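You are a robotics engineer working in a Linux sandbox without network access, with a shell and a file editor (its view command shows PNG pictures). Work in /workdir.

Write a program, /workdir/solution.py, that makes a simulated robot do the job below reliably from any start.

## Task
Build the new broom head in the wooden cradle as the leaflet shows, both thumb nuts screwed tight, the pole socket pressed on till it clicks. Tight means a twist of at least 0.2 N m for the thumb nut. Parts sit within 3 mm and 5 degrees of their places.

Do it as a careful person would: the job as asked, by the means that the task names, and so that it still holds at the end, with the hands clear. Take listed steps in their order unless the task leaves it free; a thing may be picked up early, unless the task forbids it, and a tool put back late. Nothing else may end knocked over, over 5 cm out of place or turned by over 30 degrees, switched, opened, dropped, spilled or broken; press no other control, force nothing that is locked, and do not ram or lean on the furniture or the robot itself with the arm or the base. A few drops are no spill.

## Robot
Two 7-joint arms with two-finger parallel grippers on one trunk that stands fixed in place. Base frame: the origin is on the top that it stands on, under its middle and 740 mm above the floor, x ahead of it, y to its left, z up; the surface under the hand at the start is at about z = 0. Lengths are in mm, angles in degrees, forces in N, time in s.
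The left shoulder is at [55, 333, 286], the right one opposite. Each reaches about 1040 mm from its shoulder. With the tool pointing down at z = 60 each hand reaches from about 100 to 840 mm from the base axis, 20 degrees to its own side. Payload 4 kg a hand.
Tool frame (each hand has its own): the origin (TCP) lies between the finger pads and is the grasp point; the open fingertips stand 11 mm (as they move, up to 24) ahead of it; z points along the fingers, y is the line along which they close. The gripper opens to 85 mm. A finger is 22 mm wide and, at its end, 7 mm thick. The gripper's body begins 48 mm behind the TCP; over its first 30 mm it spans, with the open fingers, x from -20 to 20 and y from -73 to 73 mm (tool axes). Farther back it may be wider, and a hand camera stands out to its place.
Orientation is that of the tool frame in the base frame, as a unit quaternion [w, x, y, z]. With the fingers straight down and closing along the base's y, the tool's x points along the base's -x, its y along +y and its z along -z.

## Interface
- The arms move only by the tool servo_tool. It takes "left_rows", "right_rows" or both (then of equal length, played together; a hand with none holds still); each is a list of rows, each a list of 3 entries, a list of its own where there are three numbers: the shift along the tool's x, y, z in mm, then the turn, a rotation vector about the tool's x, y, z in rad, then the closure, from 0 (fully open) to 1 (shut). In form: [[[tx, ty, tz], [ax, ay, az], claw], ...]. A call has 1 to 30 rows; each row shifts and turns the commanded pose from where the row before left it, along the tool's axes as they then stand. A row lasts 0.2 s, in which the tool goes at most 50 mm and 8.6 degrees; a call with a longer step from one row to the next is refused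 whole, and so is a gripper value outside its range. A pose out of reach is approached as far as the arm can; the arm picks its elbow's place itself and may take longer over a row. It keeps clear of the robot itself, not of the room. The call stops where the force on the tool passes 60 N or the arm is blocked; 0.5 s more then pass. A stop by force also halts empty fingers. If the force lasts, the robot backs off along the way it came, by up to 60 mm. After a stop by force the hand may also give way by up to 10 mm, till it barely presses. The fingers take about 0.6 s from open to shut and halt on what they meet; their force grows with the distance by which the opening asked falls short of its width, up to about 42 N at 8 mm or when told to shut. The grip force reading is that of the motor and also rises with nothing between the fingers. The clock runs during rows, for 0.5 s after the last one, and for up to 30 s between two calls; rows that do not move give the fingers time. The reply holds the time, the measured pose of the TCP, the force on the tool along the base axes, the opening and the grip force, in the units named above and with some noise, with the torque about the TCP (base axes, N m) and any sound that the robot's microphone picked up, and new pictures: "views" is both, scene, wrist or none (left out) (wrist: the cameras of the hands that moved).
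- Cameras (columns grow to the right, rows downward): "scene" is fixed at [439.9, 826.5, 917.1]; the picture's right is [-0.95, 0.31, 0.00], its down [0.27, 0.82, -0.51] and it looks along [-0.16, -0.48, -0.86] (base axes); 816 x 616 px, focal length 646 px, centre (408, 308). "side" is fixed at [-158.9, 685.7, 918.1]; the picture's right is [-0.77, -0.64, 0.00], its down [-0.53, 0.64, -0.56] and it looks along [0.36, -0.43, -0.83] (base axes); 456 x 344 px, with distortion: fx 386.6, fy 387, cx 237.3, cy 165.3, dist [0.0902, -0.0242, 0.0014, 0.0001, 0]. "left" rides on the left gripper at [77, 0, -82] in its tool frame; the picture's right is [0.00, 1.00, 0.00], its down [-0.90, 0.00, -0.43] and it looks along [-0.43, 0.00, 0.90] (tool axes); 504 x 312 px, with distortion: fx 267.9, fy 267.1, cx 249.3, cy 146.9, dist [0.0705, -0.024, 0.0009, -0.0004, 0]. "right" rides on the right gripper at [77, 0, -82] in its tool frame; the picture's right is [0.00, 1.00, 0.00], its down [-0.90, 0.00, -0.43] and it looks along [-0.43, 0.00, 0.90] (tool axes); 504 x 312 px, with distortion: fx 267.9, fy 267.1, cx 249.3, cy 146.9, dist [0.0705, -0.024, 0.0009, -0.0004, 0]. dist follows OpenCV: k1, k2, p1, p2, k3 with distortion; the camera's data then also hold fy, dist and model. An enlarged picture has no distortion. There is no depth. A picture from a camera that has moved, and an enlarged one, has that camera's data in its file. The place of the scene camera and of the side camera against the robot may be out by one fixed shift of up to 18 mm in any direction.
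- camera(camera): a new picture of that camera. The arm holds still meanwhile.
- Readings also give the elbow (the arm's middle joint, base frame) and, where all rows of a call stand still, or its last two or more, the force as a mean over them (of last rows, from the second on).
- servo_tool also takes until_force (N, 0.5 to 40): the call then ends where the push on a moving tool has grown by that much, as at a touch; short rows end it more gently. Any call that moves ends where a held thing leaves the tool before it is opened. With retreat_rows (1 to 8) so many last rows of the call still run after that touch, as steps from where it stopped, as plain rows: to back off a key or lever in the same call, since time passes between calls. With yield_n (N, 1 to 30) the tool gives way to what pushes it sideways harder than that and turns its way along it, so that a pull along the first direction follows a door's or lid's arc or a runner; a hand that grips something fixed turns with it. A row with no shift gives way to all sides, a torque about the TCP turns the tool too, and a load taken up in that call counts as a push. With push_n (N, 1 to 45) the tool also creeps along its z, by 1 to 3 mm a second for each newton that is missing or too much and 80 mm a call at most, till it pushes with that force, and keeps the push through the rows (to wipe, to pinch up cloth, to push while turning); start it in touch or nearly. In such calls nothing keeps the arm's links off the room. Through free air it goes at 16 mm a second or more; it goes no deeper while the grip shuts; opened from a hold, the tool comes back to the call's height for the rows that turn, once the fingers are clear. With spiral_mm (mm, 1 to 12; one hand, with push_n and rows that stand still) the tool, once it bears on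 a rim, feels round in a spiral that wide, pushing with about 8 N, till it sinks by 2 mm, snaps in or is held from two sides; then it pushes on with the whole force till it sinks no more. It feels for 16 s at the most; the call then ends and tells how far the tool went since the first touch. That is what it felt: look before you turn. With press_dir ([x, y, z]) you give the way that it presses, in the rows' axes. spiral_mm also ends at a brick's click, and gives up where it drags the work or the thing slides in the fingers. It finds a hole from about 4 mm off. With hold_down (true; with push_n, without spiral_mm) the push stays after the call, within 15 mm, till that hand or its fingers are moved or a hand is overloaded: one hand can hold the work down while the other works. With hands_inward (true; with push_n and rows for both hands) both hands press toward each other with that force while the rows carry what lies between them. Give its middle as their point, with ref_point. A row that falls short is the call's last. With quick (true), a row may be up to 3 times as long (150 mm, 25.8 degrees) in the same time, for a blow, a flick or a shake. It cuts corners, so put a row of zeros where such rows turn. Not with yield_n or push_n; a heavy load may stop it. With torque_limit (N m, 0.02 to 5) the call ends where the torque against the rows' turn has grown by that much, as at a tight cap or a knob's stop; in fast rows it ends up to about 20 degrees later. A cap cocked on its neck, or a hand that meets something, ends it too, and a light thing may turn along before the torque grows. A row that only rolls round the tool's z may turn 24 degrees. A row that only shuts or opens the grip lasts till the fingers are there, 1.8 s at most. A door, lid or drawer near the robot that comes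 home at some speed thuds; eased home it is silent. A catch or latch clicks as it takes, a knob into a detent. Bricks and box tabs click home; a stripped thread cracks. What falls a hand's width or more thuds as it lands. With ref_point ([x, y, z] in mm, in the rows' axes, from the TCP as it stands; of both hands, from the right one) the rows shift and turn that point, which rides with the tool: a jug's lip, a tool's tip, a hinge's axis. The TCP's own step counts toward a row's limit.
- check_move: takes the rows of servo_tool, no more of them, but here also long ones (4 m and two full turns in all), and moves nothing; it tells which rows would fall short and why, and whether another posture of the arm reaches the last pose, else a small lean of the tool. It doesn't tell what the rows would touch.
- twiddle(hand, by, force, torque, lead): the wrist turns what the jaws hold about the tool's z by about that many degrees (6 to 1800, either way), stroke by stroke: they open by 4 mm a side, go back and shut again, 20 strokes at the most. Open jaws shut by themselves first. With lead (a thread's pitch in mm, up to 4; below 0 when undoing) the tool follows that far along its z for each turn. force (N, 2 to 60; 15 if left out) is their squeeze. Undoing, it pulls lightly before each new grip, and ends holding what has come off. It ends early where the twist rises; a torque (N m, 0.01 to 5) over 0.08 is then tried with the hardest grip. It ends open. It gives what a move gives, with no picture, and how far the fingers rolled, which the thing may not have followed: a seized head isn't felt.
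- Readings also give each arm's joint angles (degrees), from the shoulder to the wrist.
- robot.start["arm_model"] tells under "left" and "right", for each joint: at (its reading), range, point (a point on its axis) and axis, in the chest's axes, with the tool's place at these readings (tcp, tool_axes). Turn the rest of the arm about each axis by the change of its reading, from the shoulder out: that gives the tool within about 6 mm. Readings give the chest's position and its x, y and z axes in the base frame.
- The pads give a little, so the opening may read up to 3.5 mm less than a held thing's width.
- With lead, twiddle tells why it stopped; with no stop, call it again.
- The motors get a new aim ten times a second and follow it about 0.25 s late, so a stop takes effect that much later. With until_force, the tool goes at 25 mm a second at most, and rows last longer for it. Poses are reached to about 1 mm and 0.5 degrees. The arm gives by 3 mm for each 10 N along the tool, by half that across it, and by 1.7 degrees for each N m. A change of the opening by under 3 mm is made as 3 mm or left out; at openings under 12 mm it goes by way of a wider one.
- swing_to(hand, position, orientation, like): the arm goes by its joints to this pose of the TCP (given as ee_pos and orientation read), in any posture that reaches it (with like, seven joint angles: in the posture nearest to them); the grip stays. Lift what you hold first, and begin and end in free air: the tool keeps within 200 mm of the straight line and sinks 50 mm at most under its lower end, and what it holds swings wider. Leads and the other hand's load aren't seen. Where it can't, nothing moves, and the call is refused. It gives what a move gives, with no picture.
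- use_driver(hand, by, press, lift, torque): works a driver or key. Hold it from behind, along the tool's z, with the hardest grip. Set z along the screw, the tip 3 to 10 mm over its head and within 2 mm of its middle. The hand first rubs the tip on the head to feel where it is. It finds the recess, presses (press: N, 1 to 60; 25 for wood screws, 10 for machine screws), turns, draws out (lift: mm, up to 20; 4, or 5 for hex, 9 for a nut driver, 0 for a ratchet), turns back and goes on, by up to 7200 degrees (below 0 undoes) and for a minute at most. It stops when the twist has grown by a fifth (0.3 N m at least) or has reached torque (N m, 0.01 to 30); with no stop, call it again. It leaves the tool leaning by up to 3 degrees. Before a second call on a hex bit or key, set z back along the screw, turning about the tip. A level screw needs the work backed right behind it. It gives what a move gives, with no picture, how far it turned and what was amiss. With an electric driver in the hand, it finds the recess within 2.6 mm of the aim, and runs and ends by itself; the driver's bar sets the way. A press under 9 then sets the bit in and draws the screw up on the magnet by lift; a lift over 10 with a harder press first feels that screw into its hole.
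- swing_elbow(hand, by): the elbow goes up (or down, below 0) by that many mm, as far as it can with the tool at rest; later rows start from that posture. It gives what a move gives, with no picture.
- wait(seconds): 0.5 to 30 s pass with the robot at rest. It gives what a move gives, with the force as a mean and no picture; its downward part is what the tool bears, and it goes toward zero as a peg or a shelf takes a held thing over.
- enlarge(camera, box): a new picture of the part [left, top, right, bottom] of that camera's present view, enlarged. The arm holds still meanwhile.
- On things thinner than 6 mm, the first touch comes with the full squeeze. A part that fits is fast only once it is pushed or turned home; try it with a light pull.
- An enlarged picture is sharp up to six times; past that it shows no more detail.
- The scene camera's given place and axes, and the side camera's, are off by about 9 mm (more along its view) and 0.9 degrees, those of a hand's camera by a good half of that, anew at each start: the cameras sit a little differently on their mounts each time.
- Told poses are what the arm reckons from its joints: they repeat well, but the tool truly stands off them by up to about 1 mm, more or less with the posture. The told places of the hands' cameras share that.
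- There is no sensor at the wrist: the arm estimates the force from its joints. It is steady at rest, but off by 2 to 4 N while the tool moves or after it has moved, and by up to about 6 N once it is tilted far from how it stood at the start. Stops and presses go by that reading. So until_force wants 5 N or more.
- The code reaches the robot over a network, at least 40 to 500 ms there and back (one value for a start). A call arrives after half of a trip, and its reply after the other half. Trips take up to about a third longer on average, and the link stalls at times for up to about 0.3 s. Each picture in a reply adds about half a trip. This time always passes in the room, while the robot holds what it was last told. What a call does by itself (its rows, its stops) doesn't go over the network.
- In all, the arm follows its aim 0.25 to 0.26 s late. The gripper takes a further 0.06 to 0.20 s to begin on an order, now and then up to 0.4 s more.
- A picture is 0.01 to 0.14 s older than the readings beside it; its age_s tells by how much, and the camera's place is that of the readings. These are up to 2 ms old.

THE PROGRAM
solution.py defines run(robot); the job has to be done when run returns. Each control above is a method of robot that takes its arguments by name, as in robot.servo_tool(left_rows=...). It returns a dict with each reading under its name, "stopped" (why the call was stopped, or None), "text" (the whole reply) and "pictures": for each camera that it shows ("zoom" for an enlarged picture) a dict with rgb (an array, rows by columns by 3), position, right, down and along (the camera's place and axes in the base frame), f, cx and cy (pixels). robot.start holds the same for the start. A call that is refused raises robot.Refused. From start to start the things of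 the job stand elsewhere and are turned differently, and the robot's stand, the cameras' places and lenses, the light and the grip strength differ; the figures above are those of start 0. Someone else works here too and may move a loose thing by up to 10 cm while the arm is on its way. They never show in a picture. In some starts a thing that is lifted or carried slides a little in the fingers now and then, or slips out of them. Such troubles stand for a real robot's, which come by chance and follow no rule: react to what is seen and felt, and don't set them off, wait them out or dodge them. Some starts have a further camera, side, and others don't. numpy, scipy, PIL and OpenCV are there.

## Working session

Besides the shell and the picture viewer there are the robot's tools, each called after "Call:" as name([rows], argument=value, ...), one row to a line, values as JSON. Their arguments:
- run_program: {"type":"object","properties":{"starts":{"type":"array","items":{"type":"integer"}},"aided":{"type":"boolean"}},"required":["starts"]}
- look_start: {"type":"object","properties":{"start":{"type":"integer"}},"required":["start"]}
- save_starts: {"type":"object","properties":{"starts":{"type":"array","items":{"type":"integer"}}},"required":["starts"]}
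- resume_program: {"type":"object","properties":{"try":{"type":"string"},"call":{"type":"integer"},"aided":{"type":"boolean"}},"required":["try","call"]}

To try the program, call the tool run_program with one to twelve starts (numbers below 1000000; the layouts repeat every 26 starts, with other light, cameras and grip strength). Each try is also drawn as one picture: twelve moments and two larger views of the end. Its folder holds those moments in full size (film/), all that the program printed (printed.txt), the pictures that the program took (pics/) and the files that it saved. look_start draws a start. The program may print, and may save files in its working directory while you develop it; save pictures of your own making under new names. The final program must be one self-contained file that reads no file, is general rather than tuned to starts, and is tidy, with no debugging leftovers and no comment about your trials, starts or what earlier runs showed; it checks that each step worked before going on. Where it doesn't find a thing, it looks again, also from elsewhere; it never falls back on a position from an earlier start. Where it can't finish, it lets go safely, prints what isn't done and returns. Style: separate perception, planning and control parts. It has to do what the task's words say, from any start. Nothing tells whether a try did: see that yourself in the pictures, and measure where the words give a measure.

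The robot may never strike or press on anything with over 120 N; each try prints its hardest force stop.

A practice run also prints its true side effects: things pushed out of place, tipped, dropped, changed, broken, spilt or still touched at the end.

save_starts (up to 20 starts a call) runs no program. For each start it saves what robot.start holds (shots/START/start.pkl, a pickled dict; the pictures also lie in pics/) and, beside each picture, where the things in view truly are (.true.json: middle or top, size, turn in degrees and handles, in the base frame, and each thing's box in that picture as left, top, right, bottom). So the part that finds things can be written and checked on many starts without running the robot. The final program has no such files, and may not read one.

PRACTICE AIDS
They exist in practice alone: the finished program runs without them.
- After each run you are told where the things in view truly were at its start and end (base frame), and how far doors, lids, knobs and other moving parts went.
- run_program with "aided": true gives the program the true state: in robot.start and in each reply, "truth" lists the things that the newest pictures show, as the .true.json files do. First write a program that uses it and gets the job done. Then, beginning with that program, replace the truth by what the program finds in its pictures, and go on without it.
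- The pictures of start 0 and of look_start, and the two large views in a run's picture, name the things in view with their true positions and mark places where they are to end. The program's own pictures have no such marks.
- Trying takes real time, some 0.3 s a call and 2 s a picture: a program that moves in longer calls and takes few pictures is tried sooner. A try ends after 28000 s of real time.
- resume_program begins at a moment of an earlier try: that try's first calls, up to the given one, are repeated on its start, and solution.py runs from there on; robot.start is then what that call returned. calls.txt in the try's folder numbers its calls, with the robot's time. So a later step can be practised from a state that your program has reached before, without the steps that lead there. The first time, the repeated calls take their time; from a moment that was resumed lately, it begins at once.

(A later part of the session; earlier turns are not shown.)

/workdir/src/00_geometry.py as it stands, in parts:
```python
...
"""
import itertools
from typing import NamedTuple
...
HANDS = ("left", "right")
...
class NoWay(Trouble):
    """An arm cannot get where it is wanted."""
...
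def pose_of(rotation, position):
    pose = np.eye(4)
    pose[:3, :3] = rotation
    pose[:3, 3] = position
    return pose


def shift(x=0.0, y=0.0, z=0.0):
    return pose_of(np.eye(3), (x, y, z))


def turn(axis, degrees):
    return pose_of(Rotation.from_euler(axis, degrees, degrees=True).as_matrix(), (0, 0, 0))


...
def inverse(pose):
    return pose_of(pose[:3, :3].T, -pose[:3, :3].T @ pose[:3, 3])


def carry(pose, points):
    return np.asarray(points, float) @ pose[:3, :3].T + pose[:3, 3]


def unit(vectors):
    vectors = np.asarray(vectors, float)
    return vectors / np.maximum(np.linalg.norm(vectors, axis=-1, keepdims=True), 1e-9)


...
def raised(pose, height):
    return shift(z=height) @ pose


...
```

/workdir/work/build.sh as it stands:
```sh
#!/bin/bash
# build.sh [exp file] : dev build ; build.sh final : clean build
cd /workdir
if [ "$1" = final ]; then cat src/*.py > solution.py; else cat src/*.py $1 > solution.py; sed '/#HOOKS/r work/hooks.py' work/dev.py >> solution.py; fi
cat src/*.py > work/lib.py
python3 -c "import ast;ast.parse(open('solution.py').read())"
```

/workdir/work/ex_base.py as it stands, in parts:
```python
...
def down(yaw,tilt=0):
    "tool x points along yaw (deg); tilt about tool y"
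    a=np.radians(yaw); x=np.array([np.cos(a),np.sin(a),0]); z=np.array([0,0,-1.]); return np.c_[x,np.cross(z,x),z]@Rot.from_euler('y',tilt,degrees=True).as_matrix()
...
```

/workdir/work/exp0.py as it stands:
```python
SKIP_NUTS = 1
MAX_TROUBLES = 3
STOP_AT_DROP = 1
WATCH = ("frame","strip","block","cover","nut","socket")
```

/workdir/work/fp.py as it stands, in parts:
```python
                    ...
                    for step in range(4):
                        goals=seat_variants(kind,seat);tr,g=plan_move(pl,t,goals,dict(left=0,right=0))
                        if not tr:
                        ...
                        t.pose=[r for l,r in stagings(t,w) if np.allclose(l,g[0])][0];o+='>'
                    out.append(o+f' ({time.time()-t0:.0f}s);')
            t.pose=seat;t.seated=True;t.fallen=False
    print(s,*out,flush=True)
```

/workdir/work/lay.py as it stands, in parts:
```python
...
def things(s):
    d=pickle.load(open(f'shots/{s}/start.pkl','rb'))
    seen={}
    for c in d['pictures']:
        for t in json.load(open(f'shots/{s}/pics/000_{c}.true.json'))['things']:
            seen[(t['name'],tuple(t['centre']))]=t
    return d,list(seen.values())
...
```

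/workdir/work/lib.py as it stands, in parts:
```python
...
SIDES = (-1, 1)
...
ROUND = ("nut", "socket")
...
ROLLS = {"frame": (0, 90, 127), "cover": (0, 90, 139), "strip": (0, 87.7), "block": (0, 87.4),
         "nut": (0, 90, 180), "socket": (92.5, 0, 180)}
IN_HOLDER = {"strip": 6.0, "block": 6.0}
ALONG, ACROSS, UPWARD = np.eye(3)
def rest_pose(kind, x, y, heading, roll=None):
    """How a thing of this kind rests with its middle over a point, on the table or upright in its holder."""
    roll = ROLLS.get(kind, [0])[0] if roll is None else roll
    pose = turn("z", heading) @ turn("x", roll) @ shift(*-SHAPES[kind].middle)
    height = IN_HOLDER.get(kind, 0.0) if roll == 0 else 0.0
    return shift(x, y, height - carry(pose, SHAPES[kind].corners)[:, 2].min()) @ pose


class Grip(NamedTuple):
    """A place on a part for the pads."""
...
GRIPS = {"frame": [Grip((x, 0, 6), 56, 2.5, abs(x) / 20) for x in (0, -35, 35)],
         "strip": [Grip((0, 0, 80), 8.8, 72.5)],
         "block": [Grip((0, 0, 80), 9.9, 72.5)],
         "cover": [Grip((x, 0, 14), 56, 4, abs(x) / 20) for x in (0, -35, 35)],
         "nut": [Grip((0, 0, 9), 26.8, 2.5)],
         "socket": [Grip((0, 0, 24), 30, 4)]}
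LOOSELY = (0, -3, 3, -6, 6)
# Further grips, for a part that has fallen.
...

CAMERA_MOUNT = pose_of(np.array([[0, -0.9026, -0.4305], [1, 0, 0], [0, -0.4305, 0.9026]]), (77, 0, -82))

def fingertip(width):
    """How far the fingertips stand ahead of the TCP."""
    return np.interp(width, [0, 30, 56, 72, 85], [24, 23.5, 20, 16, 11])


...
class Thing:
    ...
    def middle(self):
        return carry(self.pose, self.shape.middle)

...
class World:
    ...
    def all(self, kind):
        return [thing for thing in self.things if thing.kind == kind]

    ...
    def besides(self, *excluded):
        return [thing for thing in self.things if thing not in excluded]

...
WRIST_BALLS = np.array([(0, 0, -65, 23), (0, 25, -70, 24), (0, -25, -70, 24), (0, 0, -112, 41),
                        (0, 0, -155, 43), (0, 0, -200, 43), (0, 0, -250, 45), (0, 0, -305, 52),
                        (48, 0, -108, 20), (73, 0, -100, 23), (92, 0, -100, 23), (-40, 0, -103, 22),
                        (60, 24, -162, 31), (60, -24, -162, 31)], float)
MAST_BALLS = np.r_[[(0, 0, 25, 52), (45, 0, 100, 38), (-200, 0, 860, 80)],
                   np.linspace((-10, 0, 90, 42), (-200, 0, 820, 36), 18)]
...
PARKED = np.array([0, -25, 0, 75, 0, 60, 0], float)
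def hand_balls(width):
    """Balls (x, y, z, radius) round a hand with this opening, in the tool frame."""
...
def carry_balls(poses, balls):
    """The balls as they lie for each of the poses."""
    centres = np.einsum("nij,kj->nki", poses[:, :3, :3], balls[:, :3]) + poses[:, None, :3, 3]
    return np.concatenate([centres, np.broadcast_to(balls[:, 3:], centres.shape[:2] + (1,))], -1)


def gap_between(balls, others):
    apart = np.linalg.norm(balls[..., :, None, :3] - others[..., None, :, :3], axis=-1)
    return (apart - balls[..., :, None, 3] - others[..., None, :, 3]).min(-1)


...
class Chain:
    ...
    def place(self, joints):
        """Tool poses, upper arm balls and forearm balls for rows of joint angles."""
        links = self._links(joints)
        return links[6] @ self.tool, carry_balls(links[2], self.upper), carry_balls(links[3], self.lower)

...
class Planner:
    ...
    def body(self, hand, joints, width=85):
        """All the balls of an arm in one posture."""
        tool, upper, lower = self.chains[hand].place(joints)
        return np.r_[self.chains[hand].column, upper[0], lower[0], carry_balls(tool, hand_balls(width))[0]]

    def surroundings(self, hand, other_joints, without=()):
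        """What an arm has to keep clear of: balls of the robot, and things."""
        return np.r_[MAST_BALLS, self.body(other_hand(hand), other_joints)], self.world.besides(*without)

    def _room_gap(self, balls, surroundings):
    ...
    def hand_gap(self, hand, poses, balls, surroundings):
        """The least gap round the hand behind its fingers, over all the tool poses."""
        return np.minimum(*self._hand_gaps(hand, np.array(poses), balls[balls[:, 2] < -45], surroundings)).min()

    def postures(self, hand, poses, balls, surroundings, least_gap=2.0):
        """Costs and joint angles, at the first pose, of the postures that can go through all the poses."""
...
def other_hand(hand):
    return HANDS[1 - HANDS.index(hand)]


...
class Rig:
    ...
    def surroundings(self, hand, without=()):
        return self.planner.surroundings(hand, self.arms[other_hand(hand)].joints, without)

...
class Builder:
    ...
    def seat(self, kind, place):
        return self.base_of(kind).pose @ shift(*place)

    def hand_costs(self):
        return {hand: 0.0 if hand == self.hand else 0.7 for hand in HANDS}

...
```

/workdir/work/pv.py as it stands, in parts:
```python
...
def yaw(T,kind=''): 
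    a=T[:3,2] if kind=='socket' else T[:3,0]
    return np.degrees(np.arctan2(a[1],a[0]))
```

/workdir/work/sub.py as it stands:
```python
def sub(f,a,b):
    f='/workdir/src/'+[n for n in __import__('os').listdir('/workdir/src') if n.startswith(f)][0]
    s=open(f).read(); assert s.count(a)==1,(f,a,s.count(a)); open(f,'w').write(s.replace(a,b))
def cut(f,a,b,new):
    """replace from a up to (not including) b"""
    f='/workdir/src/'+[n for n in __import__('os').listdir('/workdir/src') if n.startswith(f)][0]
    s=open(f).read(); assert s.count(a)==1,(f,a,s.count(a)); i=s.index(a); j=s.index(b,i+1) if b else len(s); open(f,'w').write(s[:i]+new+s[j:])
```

```bash
cd /workdir/work; cp -r ../src src_v2; cat > a.py <<'E'
from sub import *
cut('10','LOOSELY = (0','CAMERA_MOUNT =','''ASIDE = (-3, 3, -6, 6)
# Further grips, for a part that has fallen.
RESCUE_GRIPS = {
    "frame": [Grip((x, y, 5.9), 11.8, cost=2, closing=UPWARD) for x in (-60, 60) for y in (-24, 24)]
             + [Grip((x, 0, 6), 56, cost=2) for x in (-65, 65)],
    "cover": [Grip((x, y, 13), 25.9, cost=2, closing=UPWARD) for x in (-60, 60) for y in (-24, 24)]
             + [Grip((x, 0, 13), 56, cost=2) for x in (-65, 65)],
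    "strip": [Grip((0, 0, 83), 31.4, cost=2, closing=ALONG)]
             + [Grip((x, 0, z), 3.5, cost=3) for x, z in ((-72, 45), (72, 45), (0, 12))]
             + [Grip((x, 0, 68), 8.8, cost=5) for x in (-70, -45, 45, 70)],
    "block": [Grip((0, 0, 55), 67.4, cost=1, closing=ALONG), Grip((0, 0, 28), 64.4, cost=3, closing=ALONG),
              Grip((0, 0, 83), 35.4, cost=4, closing=ALONG), Grip((0, 0, 20), 8.8, cost=3)],
    "nut": [Grip((0, 0, 9), 26.8, 2.5, 1, offsets=ASIDE), Grip((0, 0, 8), 26.8, cost=2, offsets=(0, *ASIDE))],
    "socket": [Grip((0, 0, 24), 30, cost=2), Grip((0, 0, 45), 28.4, 4, 2)]}

''')
sub('30','''    def surroundings(self, hand, other_joints, without=()):
        """What an arm has to keep clear of: balls of the robot, and things."""
        return np.r_[MAST_BALLS, self.body(other_hand(hand), other_joints)], self.world.besides(*without)
''','''    def surroundings(self, hand, without=(), other_joints=PARKED, other_width=85):
        """What an arm has to keep clear of: balls of the robot, and things."""
        return np.r_[MAST_BALLS, self.body(other_hand(hand), other_joints, other_width)], self.world.besides(*without)
''')
sub('40','''        return self.planner.surroundings(hand, self.arms[other_hand(hand)].joints, without)''',
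'''        other = self.arms[other_hand(hand)]
        return self.planner.surroundings(hand, without, other.joints, other.width)''')
E
python3 a.py; cat > ../src/35_grasps.py <<'E'
# ---- Grasps

LOOK_BACK = 125.0
DOWN = turn("x", 180)
# How far a part has to be above its seat to be free of it.
SEAT_DEPTH = {"frame": 8, "strip": 67, "block": 67, "cover": 37, "nut": 6, "socket": 6}
# The rolls at which a fallen round part may be set down in between, so as to turn it over.
TURNING_ROLLS = {"nut": [90], "socket": [0]}
MEETING_POINTS = [(400, 0, 340), (330, 0, 400), (470, 0, 400)]


class Grasp(NamedTuple):
    """The tool's pose on a part, the part's width there, and whether the part can be seated from it."""
    cost: float
    pose: np.ndarray
    width: float
    seating: bool

    @property
    def balls(self):
        return hand_balls(opening_for(self.width))


class Reach(NamedTuple):
    """How a hand gets to a part: its grasp, and the posture in which it first stands back from it."""
    cost: float
    hand: str
    grasp: Grasp
    joints: np.ndarray


def opening_for(width):
    return min(width + 16, 85.0)


def closing_directions(thing, grip):
    """The lines along which the fingers may close on a thing as it lies."""
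    axis = thing.pose[:3, 2]
    if thing.kind not in ROUND:
        lines = [thing.pose[:3, :3] @ grip.closing]
    elif abs(axis[2]) > 0.7:
        lines = [thing.pose[:3, :3] @ turn("z", heading)[:3, 0] for heading in range(0, 180, 30)]
    else:
        lines = [Rotation.from_rotvec(axis * roll, degrees=True).apply(unit(np.cross(axis, UPWARD)))
                 for roll in (0, -12, 12, -24, 24)]
    return [side * line for line in lines for side in SIDES if abs(line[2]) < 0.8]


def slant(direction):
    """The angle of a direction from straight down."""
    return np.degrees(np.arccos(np.clip(-direction[2], -1, 1)))


def tip_corners(width):
    """The outer corners of the fingertips, opened for this width, about the middle between them."""
    return np.array([(x, side * (opening_for(width) / 2 + 7), 0) for x in (-11, 11) for side in SIDES])


def deepest(thing, grip, tips, supports):
    """How far the fingertips can go on from a pose without meeting the table, the thing or what it lies on."""
    depths = np.arange(12, -4, -0.5)
    corners = carry(tips, tip_corners(grip.width) + depths[:, None, None] * UPWARD)
    free = corners[..., 2] > (1.8 if thing.fallen else 2.5)
    free &= carry(inverse(thing.pose), corners)[..., 2] > grip.floor
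    for support in supports:
        free &= support.shape.distance(carry(inverse(support.pose), corners)) > 2.5
    half = grip.width / 2 + 1.5
    pads = np.array(list(itertools.product((-11, 0, 11), (-half, half), range(-40, 1, 2))))
    for depth in depths[free.all(1)]:
        if thing.shape.distance(carry(inverse(thing.pose) @ tips @ shift(z=depth), pads)).min() > 0:
            return depth
    return None


def grasps(thing, grips, supports=(), most_slant=65):
    """The ways to hold a thing as it lies by these grips."""
    found = []
    for grip in grips:
        for across, tilt, offset in itertools.product(closing_directions(thing, grip), range(-180, 180, 15),
                                                      grip.offsets):
            ahead = unit(np.cross(across, -UPWARD))
            tips = (pose_of(np.c_[ahead, across, np.cross(ahead, across)], carry(thing.pose, grip.point))
                    @ turn("y", tilt) @ shift(offset))
            depth = deepest(thing, grip, tips, supports) if slant(tips[:3, 2]) < most_slant else None
            if depth is None:
                continue
            pose = inverse(thing.pose) @ tips @ shift(z=depth - fingertip(grip.width))
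            if (thing.shape.distance(carry(pose, WRIST_BALLS[:, :3])) > WRIST_BALLS[:, 3]).all():
                cost = grip.cost + (slant(tips[:3, 2]) / 22) ** 2 + (across[2] / 0.25) ** 2
                cost += (max(3 - depth, 0) / 3) ** 2 + (offset / 8) ** 2
                found.append(Grasp(cost, pose, grip.width, np.isfinite(grip.floor)))
    return found


def hands_apart(first, second):
    """The gap between two hands on one part."""
    return gap_between(*(carry_balls(grasp.pose[None], grasp.balls)[0] for grasp in (first, second))).min()


@functools.cache
def grasps_aloft(kind):
    """The ways to hold a part that hangs in the air: those that can seat it, and further ones."""
    aloft = Thing(kind, shift(z=500))
    further = [grasp._replace(cost=8.0, seating=False) for grasp in grasps(aloft, RESCUE_GRIPS[kind], most_slant=181)]
    return grasps(aloft, GRIPS[kind], most_slant=35), further


def neighbours(thing, world, reach):
    points = carry(thing.pose, thing.shape.points[::3])
    return [other for other in world.besides(thing) if other.kind not in ("leaflet", "carton")
            and other.shape.distance(carry(inverse(other.pose), points)).min() < reach]


def lift_way(thing, world):
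    """The shifts that raise a thing over what stands round it, drawing it out first where that hangs over it."""
    near, points = neighbours(thing, world, 45), carry(thing.pose, thing.shape.points[::3])
    level = max([0.0] + [other.corners[:, 2].max() for other in near]) + 25
    rise = max(level - thing.corners[:, 2].min(), 40) * UPWARD

    def gap(way):
        moved = points + np.concatenate([np.linspace(first, last, 16) for first, last in way])[:, None]
        return min([0.0] + [other.shape.distance(carry(inverse(other.pose), moved)).min() for other in near])

    if thing.fallen:
        allowed = gap([(0 * rise, 0 * rise)]) - 1.5
        for distance, heading in [(0, 0), *itertools.product(range(15, 91, 15), range(0, 360, 45))]:
            out = distance * turn("z", heading)[:3, 0] + 2 * UPWARD
            if gap([(2 * UPWARD, out), (out, out + rise)]) > allowed:
                return [2 * UPWARD, out, out + rise][0 if distance else 2:]
    return [rise]


def seat_variants(kind, seat):
    """The poses in which a part fills a seat."""
    return [seat @ turn("z", heading) for heading in range(0, 360, 30 if kind in ROUND else 180)]


def hover(kind, tool):
    """The tool's pose high over a seat, from where the part is lined up."""
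    return raised(tool, SEAT_DEPTH[kind] + (30 if kind == "cover" else 50))


def landing_slant(tool, width):
    """The slant of a hand that sets a part down; infinite where it is too flat or its fingers meet the table."""
    tips = carry(tool @ shift(z=fingertip(width)), tip_corners(width))
    return slant(tool[:3, 2]) if slant(tool[:3, 2]) < 70 and tips[:, 2].min() > 0.5 else np.inf


def landing_postures(planner, hand, kind, tool, width, surroundings):
    """Costs and joint angles, at the hover pose, of the postures that can put a part down at this tool pose."""
    lean = landing_slant(tool, width)
    if np.isinf(lean):
        return np.zeros(0), np.zeros((0, 7))
    poses = [hover(kind, tool), tool, tool @ shift(z=-LOOK_BACK)]
    costs, joints = planner.postures(hand, poses, hand_balls(opening_for(width)), surroundings)
    return costs + (lean / 22) ** 2, joints


def free_spots(thing, world):
    """Yields places on the table with room for a thing and a hand, the best first."""
    spots = np.array(list(itertools.product(range(280, 481, 40), range(-480, 481, 40), [20])), float)
    room = np.min([other.shape.distance(carry(inverse(other.pose), spots)) - 0.4 * other.shape.high[2]
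                   for other in world.besides(thing)], 0)
    room = np.minimum.reduce([room, world.back - spots[:, 0] - 100, world.left - spots[:, 1] - 100,
                              spots[:, 1] - world.right - 100])
    room -= np.linalg.norm(thing.shape.high - thing.shape.low) / 2
    for _ in range(4):
        x, y, _ = spots[(np.minimum(room, 120) - 0.1 * np.linalg.norm(spots - thing.middle, axis=1)).argmax()]
        yield x, y
        room[np.linalg.norm(spots[:, :2] - (x, y), axis=1) < 120] = -np.inf


def stagings(thing, world):
    """Yields poses on the table in which a thing may be set down in between."""
    rolls = [ROLLS[thing.kind][0]] if thing.kind not in IN_HOLDER else []
    rolls += TURNING_ROLLS.get(thing.kind, []) if thing.fallen else []
    for (x, y), heading, roll in itertools.product(free_spots(thing, world), (-90, -135, -45, 180, 0, 135, 45), rolls):
        yield rest_pose(thing.kind, x, y, heading, roll)


def meetings(grasp_of):
    """Poses of a part in which the two hands on it reach in from their own sides."""
    left, right = (carry(grasp_of[hand].pose, [(0, 0, 0), (0, 0, -300)]) for hand in HANDS)
    spin = Rotation.align_vectors([ACROSS], [left[1] - right[1]])[0].as_matrix()
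    centred = pose_of(spin, -spin @ (left[0] + right[0]) / 2)
    return [shift(*point) @ turn("y", roll) @ centred for point in MEETING_POINTS for roll in range(0, 360, 30)]


class Plan(NamedTuple):
    """How a part is picked up, and where it is taken next: to its seat, the other hand or a staging place."""
    reach: Reach
    route: str
    goals: list


class Handling:
    """Plans how the hands take one part to its seat."""

    def __init__(self, planner, thing, seat):
        self.planner, self.thing, self.seats = planner, thing, seat_variants(thing.kind, seat)
        self.surroundings = {hand: planner.surroundings(hand, [thing]) for hand in HANDS}
        self.landing_costs = {}

    def landing_cost(self, hand, grasp, goals):
        keys = []
        for goal in goals:
            tool = goal @ grasp.pose
            keys.append((hand, *np.round(tool * [5, 5, 5, 0.2]).flat))
            if keys[-1] not in self.landing_costs:
                costs, _ = landing_postures(self.planner, hand, self.thing.kind, tool, grasp.width,
                                            self.surroundings[hand])
                self.landing_costs[keys[-1]] = costs.min(initial=np.inf)
        return min(self.landing_costs[key] for key in keys)

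    def reach(self, hand, grasp, pose, surroundings, lift=()):
        """The easiest way for a hand to get to the part in this pose and to lift it."""
        tool = pose @ grasp.pose
        poses = [tool @ shift(z=-LOOK_BACK), tool, *(shift(*step) @ tool for step in lift)]
        costs, joints = self.planner.postures(hand, poses, grasp.balls, surroundings)
        return Reach(grasp.cost + costs.min(), hand, grasp, joints[costs.argmin()]) if len(costs) else UNREACHABLE

    def pick(self, thing, least_onward, onward, hand_costs):
        """The easiest pick of the part as it lies, given a lower bound and the cost of going on from a grasp."""
        world, best = self.planner.world, UNREACHABLE
        rescue, supports = (RESCUE_GRIPS[thing.kind], neighbours(thing, world, 5)) if thing.fallen else ([], [])
        options = [(grasp.cost + least_onward(grasp), grasp)
                   for grasp in grasps(thing, GRIPS[thing.kind] + rescue, supports)]
        lift = lift_way(thing, world)
        for (least, grasp), hand in itertools.product(sorted(options, key=lambda option: option[0])[:240], HANDS):
            if least >= best.cost:
                break
            reach = self.reach(hand, grasp, thing.pose, self.surroundings[hand], lift)
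            if reach.cost + least - grasp.cost < best.cost:
                best = easiest([best, reach._replace(cost=reach.cost + hand_costs[hand] + onward(hand, grasp))])
        return best

    def pick_for(self, thing, goals, hand_costs):
        """The easiest pick from which one hand can set the part down in one of the goal poses."""
        def least_onward(grasp):
            if goals is self.seats and not grasp.seating:
                return np.inf
            return (min(landing_slant(goal @ grasp.pose, grasp.width) for goal in goals) / 22) ** 2

        return self.pick(thing, least_onward, lambda hand, grasp: self.landing_cost(hand, grasp, goals), hand_costs)

    def second_grasps(self, taker, first):
        """Grasps for the taker, clear of the first: those that seat the part, or else that leave room for one."""
        def clear_of(grasp, options, hand):
            gaps = [(hands_apart(grasp, option), option) for option in options]
            costed = [option._replace(cost=option.cost + 6 * max(1 - gap / 30, 0) ** 2
                                      + (self.landing_cost(hand, option, self.seats) if option.seating else 0))
                      for gap, option in gaps if gap > 12]
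            return sorted((option for option in costed if np.isfinite(option.cost)), key=lambda option: option.cost)

        seating, further = grasps_aloft(self.thing.kind)
        direct = clear_of(first, seating, taker)
        relays = [relay._replace(cost=relay.cost + last.cost) for relay in ([] if direct else clear_of(first, further, taker))
                  for last in clear_of(relay, seating, other_hand(taker))[:1]]
        return sorted(direct + relays, key=lambda option: option.cost)[:4]

    def takeover(self, taker, options, pose, giver_joints, giver_width):
        """The easiest way for a hand to get to the part as the other one holds it."""
        surroundings = self.planner.surroundings(taker, [self.thing], giver_joints, giver_width)
        return easiest(self.reach(taker, grasp, pose, surroundings) for grasp in options)

    def meeting(self, giver, first):
        """The cost of handing the part over, and the giver's tool pose and posture for it."""
        taker, best = other_hand(giver), (np.inf, None, None)
        for second in self.second_grasps(taker, first):
            for pose in meetings({giver: first, taker: second}) if second.cost < best[0] - 2 else ():
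                tool = pose @ first.pose
                costs, joints = self.planner.postures(giver, [tool, tool @ shift(z=-LOOK_BACK)], first.balls,
                                                      self.surroundings[giver], least_gap=20)
                if costs.min(initial=np.inf) + second.cost < best[0]:
                    posture = joints[costs.argmin()]
                    cost = costs.min() + self.takeover(taker, [second], pose, posture, first.width).cost
                    best = (cost, tool, posture) if cost < best[0] else best
        return best

    def plan(self, hand_costs):
        """The plan for the part as it lies: straight to its seat unless a way round is much easier."""
        thing = self.thing
        direct = Plan(self.pick_for(thing, self.seats, hand_costs), "seat", self.seats)
        limit = direct.reach.cost - 6
        if limit < (20 if thing.fallen else 10):
            return direct
        for pose in stagings(thing, self.planner.world):
            goals = seat_variants(thing.kind, pose)
            there = self.pick_for(thing, goals, hand_costs)
            if np.isfinite(there.cost):
                staged = Thing(thing.kind, pose)
                staged.fallen = thing.fallen
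                if self.pick_for(staged, self.seats, dict.fromkeys(HANDS, 0)).cost < min(limit, 20 if thing.fallen else 13):
                    return Plan(there, "table", goals)
        if thing.fallen:
            def least_onward(grasp):
                return min((second.cost + 3 for hand in HANDS for second in self.second_grasps(hand, grasp)), default=np.inf)

            passed = self.pick(thing, least_onward, lambda hand, grasp: self.meeting(hand, grasp)[0], hand_costs)
            if passed.cost < limit:
                return Plan(passed, "other hand", self.seats)
        return direct


UNREACHABLE = Reach(np.inf, None, None, None)


def easiest(reaches):
    return min(reaches, key=lambda reach: reach.cost, default=UNREACHABLE)


def plan_upright(planner, thing, height, width, hand_costs):
    """The hand, tool pose and posture for working on a seated thing from straight above, with room to turn."""
    options = []
    tools = [shift(*thing.pose[:3, 3]) @ shift(z=height) @ turn("z", heading) @ DOWN for heading in range(0, 360, 30)]
    for hand in HANDS:
        surroundings = planner.surroundings(hand, [thing])
        crowding = max(0.0, planner.WANTED_GAP - planner.hand_gap(hand, tools, hand_balls(width), surroundings))
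        for tool in tools:
            costs, joints = planner.postures(hand, [tool @ shift(z=-LOOK_BACK), tool], hand_balls(width), surroundings)
            if len(costs):
                costs = costs + hand_costs[hand] + crowding / 3 + (joints[:, 6] / 90) ** 2
                options.append((costs.min(), hand, tool, joints[costs.argmin()]))
    if not options:
        raise NoWay(f"no hand can get over the {thing.kind}")
    return min(options, key=lambda option: option[0])[1:]


E
sed -i 's/^import itertools/import functools\nimport itertools/' ../src/00_geometry.py; ./build.sh work/exp0.py
python3 - <<'E'
s=open('lw.py').read()
i=s.index("            goals=seat_variants"); j=s.index("            t.pose=seat;")
s=s[:i]+'''            p=Handling(pl,t,seat).plan(dict(left=0,right=0))
            if p.route=='table': g=p.goals;out.append(f'VIA{g[0][:2,3].round()}{yaw(g[0],kind):.0f}:{p.reach.hand[0]}{p.reach.cost:.1f}');t.pose=g[0];p=Handling(pl,t,seat).plan(dict(left=0,right=0));assert p.route=='seat'
            b=p.reach
            if b.hand:
                tilt=slant((t.pose@b.grasp.pose)[:3,2])
                out.append(f'{kind[:2]}:{b.hand[0]}{b.cost:.1f}'+(f'/{tilt:.0f}' if tilt>1 else ''))
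            else: out.append(f'{kind}:NONE{t.middle[:2].round()}')
'''+s[j:]
open('lw.py','w').write(s)
s=open('fp.py').read()
i=s.index("                        goals=seat_variants"); j=s.index("                    out.append(o+")
s=s[:i]+'''                        H=Handling(pl,t,seat);p=H.plan(dict(left=0,right=0));b=p.reach
                        if not b.hand:
                            G=grasps(t,GRIPS[kind]+RESCUE_GRIPS[kind],neighbours(t,w,5));n=sum(any(H.reach(h,g,t.pose,H.surroundings[h]).hand for h in HANDS) for g in G)
                            near=min((x.shape.distance(carry(inverse(x.pose),pts)).min(),x.kind) for x in w.besides(t))
                            o+=f' NONE g{len(G)} ok{n} near {near[1]} {near[0]:.0f}';break
                        o+=f' {b.hand[0]}{b.cost:.0f}w{b.grasp.width:.0f}/{slant((t.pose@b.grasp.pose)[:3,2]):.0f}'
                        if p.route=='seat': break
                        if p.route=='table': t.pose=p.goals[0];o+='>';continue
                        h,g=b.hand,b.grasp
                        for _ in range(3):
                            c,tool,j=H.meeting(h,g)
                            if tool is None: o+=' NOMEET';break
                            r=H.takeover(other_hand(h),H.second_grasps(other_hand(h),g),tool@inverse(g.pose),j,g.width)
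                            o+=f' H{c:.0f}w{r.grasp.width:.0f}g{hands_apart(g,r.grasp):.0f}';h,g=r.hand,r.grasp
                            if g.seating: break
                        break
'''+s[j:]
open('fp.py','w').write(s)
E
(timeout 550 python3 fp.py 0 block,strip 0 1 > a.txt 2>&1 &  timeout 550 python3 lw.py > b.txt 2>&1; wait); cat a.txt; cut -c1-200 b.txt | sed 's/.*nu:/nu:/'
```

```text
0 st88@407,371 l15w31/0 H10w4g34 NOMEET (4s); bl87@308,539 l5w67/0 H3w10g21 (3s);
1 st88@403,26 l13w31/15 H9w4g30 H1w9g57 (3s); bl87@394,148 l4w67/0 H1w10g31 (2s);
2 st88@179,338 NONE g8 ok0 near cradle 30 (2s); bl87@207,415 NONE g20 ok0 near cradle 1 (1s);
3 st88@428,-49 l11w31/0 H8w4g34 H1w9g57 (3s); bl87@173,34 l5w67/0 H3w10g21 (2s);
4 st88@348,307 l15w31/0 H10w4g34 NOMEET (3s); bl87@154,691 l18w35/0 H14w64g34 NOMEET (3s);
5 st88@367,152 l11w31/0 H8w4g34 H1w9g57 (3s); bl87@378,92 l5w67/0 H1w10g31 (1s);
6 st88@433,-30 l11w31/0 H8w4g34 H1w9g57 (3s); bl87@179,-30 l5w67/0 H0w10g31 (2s);
7 st88@395,18 l17w31/15 H9w4g38 H2w9g55 (3s); bl87@409,82 l3w67/0 H1w10g31 (2s);
8 st88@457,572 l12w31/0 H10w4g34 NOMEET (3s); bl87@89,495 NONE g26 ok2 near block holder 23 (3s);
9 st88@433,352 l14w31/0 H10w4g34 NOMEET (3s); bl87@299,600 l4w67/0 H2w10g31 (2s);
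10 st88@506,644 l13w31/0 H9w4g34 NOMEET (3s); bl87@210,460 l6w67/30 H1w10g36 (2s);
11 st88@188,45 l13w31/15 H8w4g30 H1w9g57 (3s); bl87@419,-97 l3w67/0 H1w10g31 (2s);
12 st88@377,138 l17w31/30 H9w4g40 H1w9g57 (4s); bl87@215,256 r5w67/0 H1w10g31 (2s);
13 st88@261,156 l14w31/15 H9w4g38 H2w9g55 (4s); bl87@153,181 l17w35/30 H10w64g44 H2w10g53 (3s);
14 st88@190,-35 l14w31/0 H8w4g34 H1w9g57 (3s); bl87@206,-25 NONE g14 ok0 near cradle 4 (2s);
15 st88@405,130 NONE g0 ok0 near strip holder 4 (0s); bl87@172,-35 l4w67/0 H1w10g31 (2s);
16 st88@329,434 l12w31/0 H10w4g34 NOMEET (3s); bl87@217,442 l18w35/15 H14w64g41 NOMEET (2s);
17 st88@305,587 l18w31/0 H10w4g34 NOMEET (4s); bl87@246,681 l4w67/0 H2w10g31 (2s);
18 st88@398,149 NONE g0 ok0 near strip holder 1 (0s); bl87@181,86 l4w67/0 H0w10g31 (2s);
19 st88@374,-29 l11w31/0 H8w4g34 H1w9g57 (3s); bl87@395,50 l4w67/0 H1w10g31 (2s);
nu:l0.0 VIA[ 430. -160.]-180:r2.2 so:l9.7/45 2
nu:l0.0 VIA[ 301. -461.]135:r1.5 so:l11.7/32 2
nu:r0.0 so:l12.8/60 2
nu:r1.3/15 VIA[ 301. -461.]135:r0.9 so:l11.7/32 2
nu:r0.0 VIA[ 390. -160.]-180:r1.0 so:l9.8/45 3
nu:l0.5 so:r12.0/30 2
nu:r0.0 so:r10.0/45 2
nu:r0.0 so:r12.1/32 2
nu:r0.0 VIA[ 310. -120.]-180:l0.0 so:l10.3/45 3
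nu:r0.0 VIA[310. -40.]-180:l0.9 so:r10.9/30 3
nu:l0.0 so:l14.1/32 2
nu:l1.0/15 so:l9.2/45 2
nu:r0.1 VIA[ 320. -510.]90:r1.1 so:l9.7/45 3
nu:r0.3 VIA[ 301. -461.]135:r0.9 so:l12.2/32 2
nu:r0.1 VIA[ 421. -501.]135:r1.3 so:l9.4/45 2
nu:r0.0 so:r10.5/45 2
nu:r4.3/15 VIA[ 301. -301.]135:l0.9 so:l9.4/45 3
nu:r0.0 so:r11.9/60 2
nu:l1.6/15 so:l11.8/32 2
nu:l0.0 VIA[ 301. -501.]135:r4.7 so:l11.7/32 2
```

```bash
cd /workdir/work; cat > a.py <<'E'
from sub import *
sub('35','MEETING_POINTS = [(400, 0, 340), (330, 0, 400), (470, 0, 400)]','MEETING_POINTS = [(400, 0, 340), (400, 130, 340), (400, -130, 340), (350, 0, 450)]')
cut('35','    def second_grasps','    def takeover','''    def second_grasps(self, taker, first):
        """Grasps for the taker, clear of the first: those that seat the part, or else that leave room for one."""
        def clear_of(grasp, options):
            gaps = [(hands_apart(grasp, option), option) for option in options]
            return [option._replace(cost=option.cost + 6 * max(1 - gap / 30, 0) ** 2) for gap, option in gaps if gap > 12]

        def seating_after(grasp, hand):
            costed = [option._replace(cost=option.cost + self.landing_cost(hand, option, self.seats))
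                      for option in clear_of(grasp, seating)]
            return sorted((option for option in costed if np.isfinite(option.cost)), key=lambda option: option.cost)

        seating, further = grasps_aloft(self.thing.kind)
        return (seating_after(first, taker)
                or sorted((relay._replace(cost=relay.cost + last.cost) for relay in clear_of(first, further)
                           for last in seating_after(relay, other_hand(taker))[:1]), key=lambda option: option.cost))[:4]

''')
sub('35','''            for pose in meetings({giver: first, taker: second}) if second.cost < best[0] - 2 else ():
''','''            if second.cost > best[0] - 2 or not (second.seating or np.isfinite(self.meeting(taker, second)[0])):
                continue
            for pose in meetings({giver: first, taker: second}):
''')
sub('35','least_gap=20)','least_gap=10)')
E
python3 a.py; ./build.sh work/exp0.py
(timeout 550 python3 fp.py 0 block,strip 0 1 > a.txt 2>&1 &  timeout 550 python3 fp.py 0 frame,cover,nut,socket 0 2 > b.txt 2>&1; wait); cat a.txt b.txt
```

```text
0 st88@407,371 l14w31/0 H9w4g33 H2w9g55 (5s); bl87@308,539 l5w67/0 H1w10g31 (2s);
1 st88@403,26 l13w31/15 H9w4g30 H1w9g57 (6s); bl87@394,148 l4w67/0 H1w10g31 (2s);
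2 st88@179,338 NONE g8 ok0 near cradle 30 (2s); bl87@207,415 NONE g20 ok0 near cradle 1 (1s);
3 st88@428,-49 l11w31/0 H8w4g33 H1w9g55 (5s); bl87@173,34 l5w67/0 H3w10g21 (3s);
4 st88@348,307 l15w31/0 H10w4g34 H2w9g59 (3s); bl87@154,691 l18w35/0 H14w64g34 H7w10g53 (4s);
5 st88@367,152 l11w31/0 H8w4g33 H1w9g55 (5s); bl87@378,92 l5w67/0 H1w10g31 (1s);
6 st88@433,-30 l11w31/0 H8w4g33 H1w9g55 (6s); bl87@179,-30 l5w67/0 H0w10g31 (2s);
7 st88@395,18 l17w31/15 H9w4g38 H1w9g57 (5s); bl87@409,82 l3w67/0 H1w10g31 (2s);
8 st88@457,572 l11w31/0 H9w4g33 H2w9g55 (4s); bl87@89,495 l8w67/30 H2w10g37 (2s);
9 st88@433,352 l13w31/0 H9w4g33 H2w9g55 (4s); bl87@299,600 l3w67/0 H1w10g31 (2s);
10 st88@506,644 l13w31/0 H9w4g34 H2w9g57 (3s); bl87@210,460 l6w67/30 H1w10g36 (3s);
11 st88@188,45 l13w31/15 H8w4g30 H1w9g57 (5s); bl87@419,-97 l3w67/0 H1w10g31 (2s);
12 st88@377,138 l17w31/30 H9w4g40 H1w9g55 (5s); bl87@215,256 r4w67/0 H1w10g31 (2s);
13 st88@261,156 l14w31/15 H9w4g38 H1w9g57 (5s); bl87@153,181 l17w35/30 H10w64g44 H2w10g53 (4s);
14 st88@190,-35 l13w31/0 H8w4g33 H1w9g55 (5s); bl87@206,-25 NONE g14 ok0 near cradle 4 (2s);
15 st88@405,130 NONE g0 ok0 near strip holder 4 (0s); bl87@172,-35 l4w67/0 H1w10g31 (2s);
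16 st88@329,434 l12w31/0 H10w4g33 H2w9g56 (4s); bl87@217,442 l18w35/15 H14w64g41 H6w10g53 (3s);
17 st88@305,587 l13w31/15 H9w4g30 H1w9g57 (4s); bl87@246,681 l3w67/0 H1w10g31 (2s);
18 st88@398,149 NONE g0 ok0 near strip holder 1 (0s); bl87@181,86 l4w67/0 H0w10g31 (2s);
19 st88@374,-29 l11w31/0 H8w4g33 H1w9g55 (4s); bl87@395,50 l4w67/0 H1w10g31 (2s);
0 fr0@401,183 r3w56/15 (0s); fr90@364,233 l4w12/0 H2w56g34 (4s); fr127@439,286 NONE g26 ok0 near cradle 51 (2s); co0@182,144 r1w56/15 (0s); co90@198,67 r3w26/0 H1w56g30 (2s); co139@197,202 l18w26/51 H2w56g27 (5s); nu0@377,93 l0w27/0 (1s); nu90@516,25 NONE g0 ok0 near socket 1 (16s); nu180@444,303 r13w27/60> l12w27/30 (3s); so92@699,66 NONE g174 ok0 near leaflet 8 (57s); so0@343,107 l0w30/0 (1s); so180@622,81 NONE g324 ok0 near leaflet 5 (58s);
2 fr0@437,377 l1w56/0 (0s); fr90@379,404 l4w12/0 H2w56g34 (3s); fr127@179,337 l22w12/56 H2w56g36 (3s); co0@320,31 l0w56/0 (0s); co90@222,14 r3w26/0 H1w56g30 (2s); co139@213,57 l18w56/41 H2w56g43 (3s); nu0@405,255 l1w27/0 (1s); nu90@439,317 l13w27/30 (0s); nu180@392,292 r16w27/60> l13w27/30 (4s); so92@444,154 r14w30/32 (1s); so0@400,307 l1w30/0 (0s); so180@371,284 l12w28/45> r11w30/30 (1s);
4 fr0@223,-94 r1w56/0 (0s); fr90@170,93 l4w12/0 H1w56g34 (3s); fr127@259,-43 l11w12/37 H1w56g34 (3s); co0@181,-123 l1w56/15 (0s); co90@299,39 l3w26/0 H1w56g30 (2s); co139@320,-124 l18w56/41 H1w56g44 (3s); nu0@180,368 l17w27/45> l11w27/30 (4s); nu90@400,145 l3w27/0> l11w27/30 (3s); nu180@504,3 r13w27/60> l11w27/30 (4s); so92@435,234 l17w30/32 (0s); so0@313,256 l3w30/15 (1s); so180@324,137 r13w28/60> l10w30/45 (1s);
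6 fr0@434,-71 l0w56/0 (0s); fr90@424,-67 l4w12/0 H1w56g34 (3s); fr127@426,-154 l13w12/37 H1w56g34 (3s); co0@142,-251 l3w56/15 (0s); co90@112,-252 l4w26/0 H1w56g30 (2s); co139@182,-277 l19w56/41 H1w56g44 (4s); nu0@446,-365 r0w27/0 (1s); nu90@415,-19 l15w27/32 (0s); nu180@451,-357 r13w27/60> l14w27/32 (6s); so92@404,-271 r14w30/30 (0s); so0@332,-268 r1w30/15 (1s); so180@351,-392 r12w28/45> l11w30/32 (2s);
8 fr0@447,318 l1w56/0 (0s); fr90@438,292 l4w12/0 H2w56g34 (2s); fr127@461,281 r13w12/37 H2w56g34 (3s); co0@155,112 r1w56/15 (0s); co90@175,59 l4w26/0 H2w56g40 (2s); co139@197,93 l20w26/49 H3w56g30 (3s); nu0@498,53 l1w27/15 (1s); nu90@447,375 l15w27/32 (0s); nu180@476,169 r14w27/60> l14w27/32 (10s); so92@261,-10 r10w30/30 (0s); so0@289,134 l1w30/15 (1s); so180@367,-151 l11w28/45> l10w30/45 (1s);
10 fr0@383,229 r0w56/0 (0s); fr90@416,188 l3w12/0 H1w56g34 (2s); fr127@397,226 NONE g26 ok0 near block holder 33 (3s); co0@180,102 l3w56/15 (0s); co90@155,-41 l3w26/0 H1w56g30 (2s); co139@199,-59 l18w26/49 H1w56g30 (2s); nu0@380,284 l1w27/15 (1s); nu90@211,226 r19w27/32 (0s); nu180@337,91 r14w27/60> l11w27/30 (3s); so92@404,110 l11w30/32 (1s); so0@438,69 l0w30/0 (1s); so180@369,131 r13w28/60> l11w30/30 (1s);
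12 fr0@427,-126 l1w56/0 (0s); fr90@403,-64 l3w12/0 H1w56g34 (3s); fr127@383,-56 l13w12/37 H1w56g34 (4s); co0@323,-441 r1w56/0 (0s); co90@332,-371 l5w26/0 H1w56g30 (2s); co139@416,-268 r18w26/49 H1w56g30 (12s); nu0@229,-11 l2w27/15 (1s); nu90@227,-105 r9w27/24> l14w27/32 (5s); nu180@141,-7 l18w27/45> r11w27/45 (8s); so92@439,-152 r1w30/0> r13w30/32 (1s); so0@363,-138 l3w30/15 (0s); so180@283,-240 r12w28/45> l11w30/32 (2s);
14 fr0@432,-149 l0w56/0 (0s); fr90@457,-148 l3w12/0 H1w56g34 (2s); fr127@445,-96 r17w12/46 H1w56g38 (3s); co0@204,-212 l5w56/15 (0s); co90@294,-463 r3w26/0 H1w56g30 (2s); co139@286,-278 l20w26/49 H1w56g30 (4s); nu0@231,119 r0w27/0 (1s); nu90@237,42 r12w27/60 (1s); nu180@198,-246 r14w27/60> l14w27/32 (5s); so92@443,-189 l10w30/45 (0s); so0@450,-101 l0w30/0 (1s); so180@356,-319 r12w28/45> r17w30/32 (1s);
16 fr0@327,119 r0w56/0 (0s); fr90@343,210 l3w12/0 H1w56g34 (3s); fr127@294,217 r14w12/37 H2w56g39 (3s); co0@71,104 r1w56/0 (0s); co90@177,-20 l3w26/0 H1w56g30 (2s); co139@140,23 l18w26/49 H1w56g30 (3s); nu0@132,243 r9w27/30 (1s); nu90@95,266 NONE g390 ok0 near nut 11 (171s); nu180@125,65 l14w27/45> r14w27/32 (11s); so92@45,216 r2w30/15> l13w30/32 (1s); so0@92,-158 l1w30/15 (1s); so180@139,-122 r13w28/60> l13w30/32 (1s);
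18 fr0@439,-130 l0w56/0 (0s); fr90@389,54 r4w12/0 H1w56g34 (4s); fr127@428,-77 l13w12/37 H1w56g34 (3s); co0@375,-389 r0w56/0 (0s); co90@361,-449 r4w26/0 H1w56g30 (2s); co139@375,-427 r18w56/41 H1w56g44 (4s); nu0@213,36 r1w27/15 (1s); nu90@228,-27 l14w27/30 (0s); nu180@233,-9 r21w27/45> l14w27/32 (5s); so92@388,-122 l11w30/45 (0s); so0@489,-220 r0w30/0 (1s); so180@420,-187 r12w28/45> l11w30/32 (2s);
```

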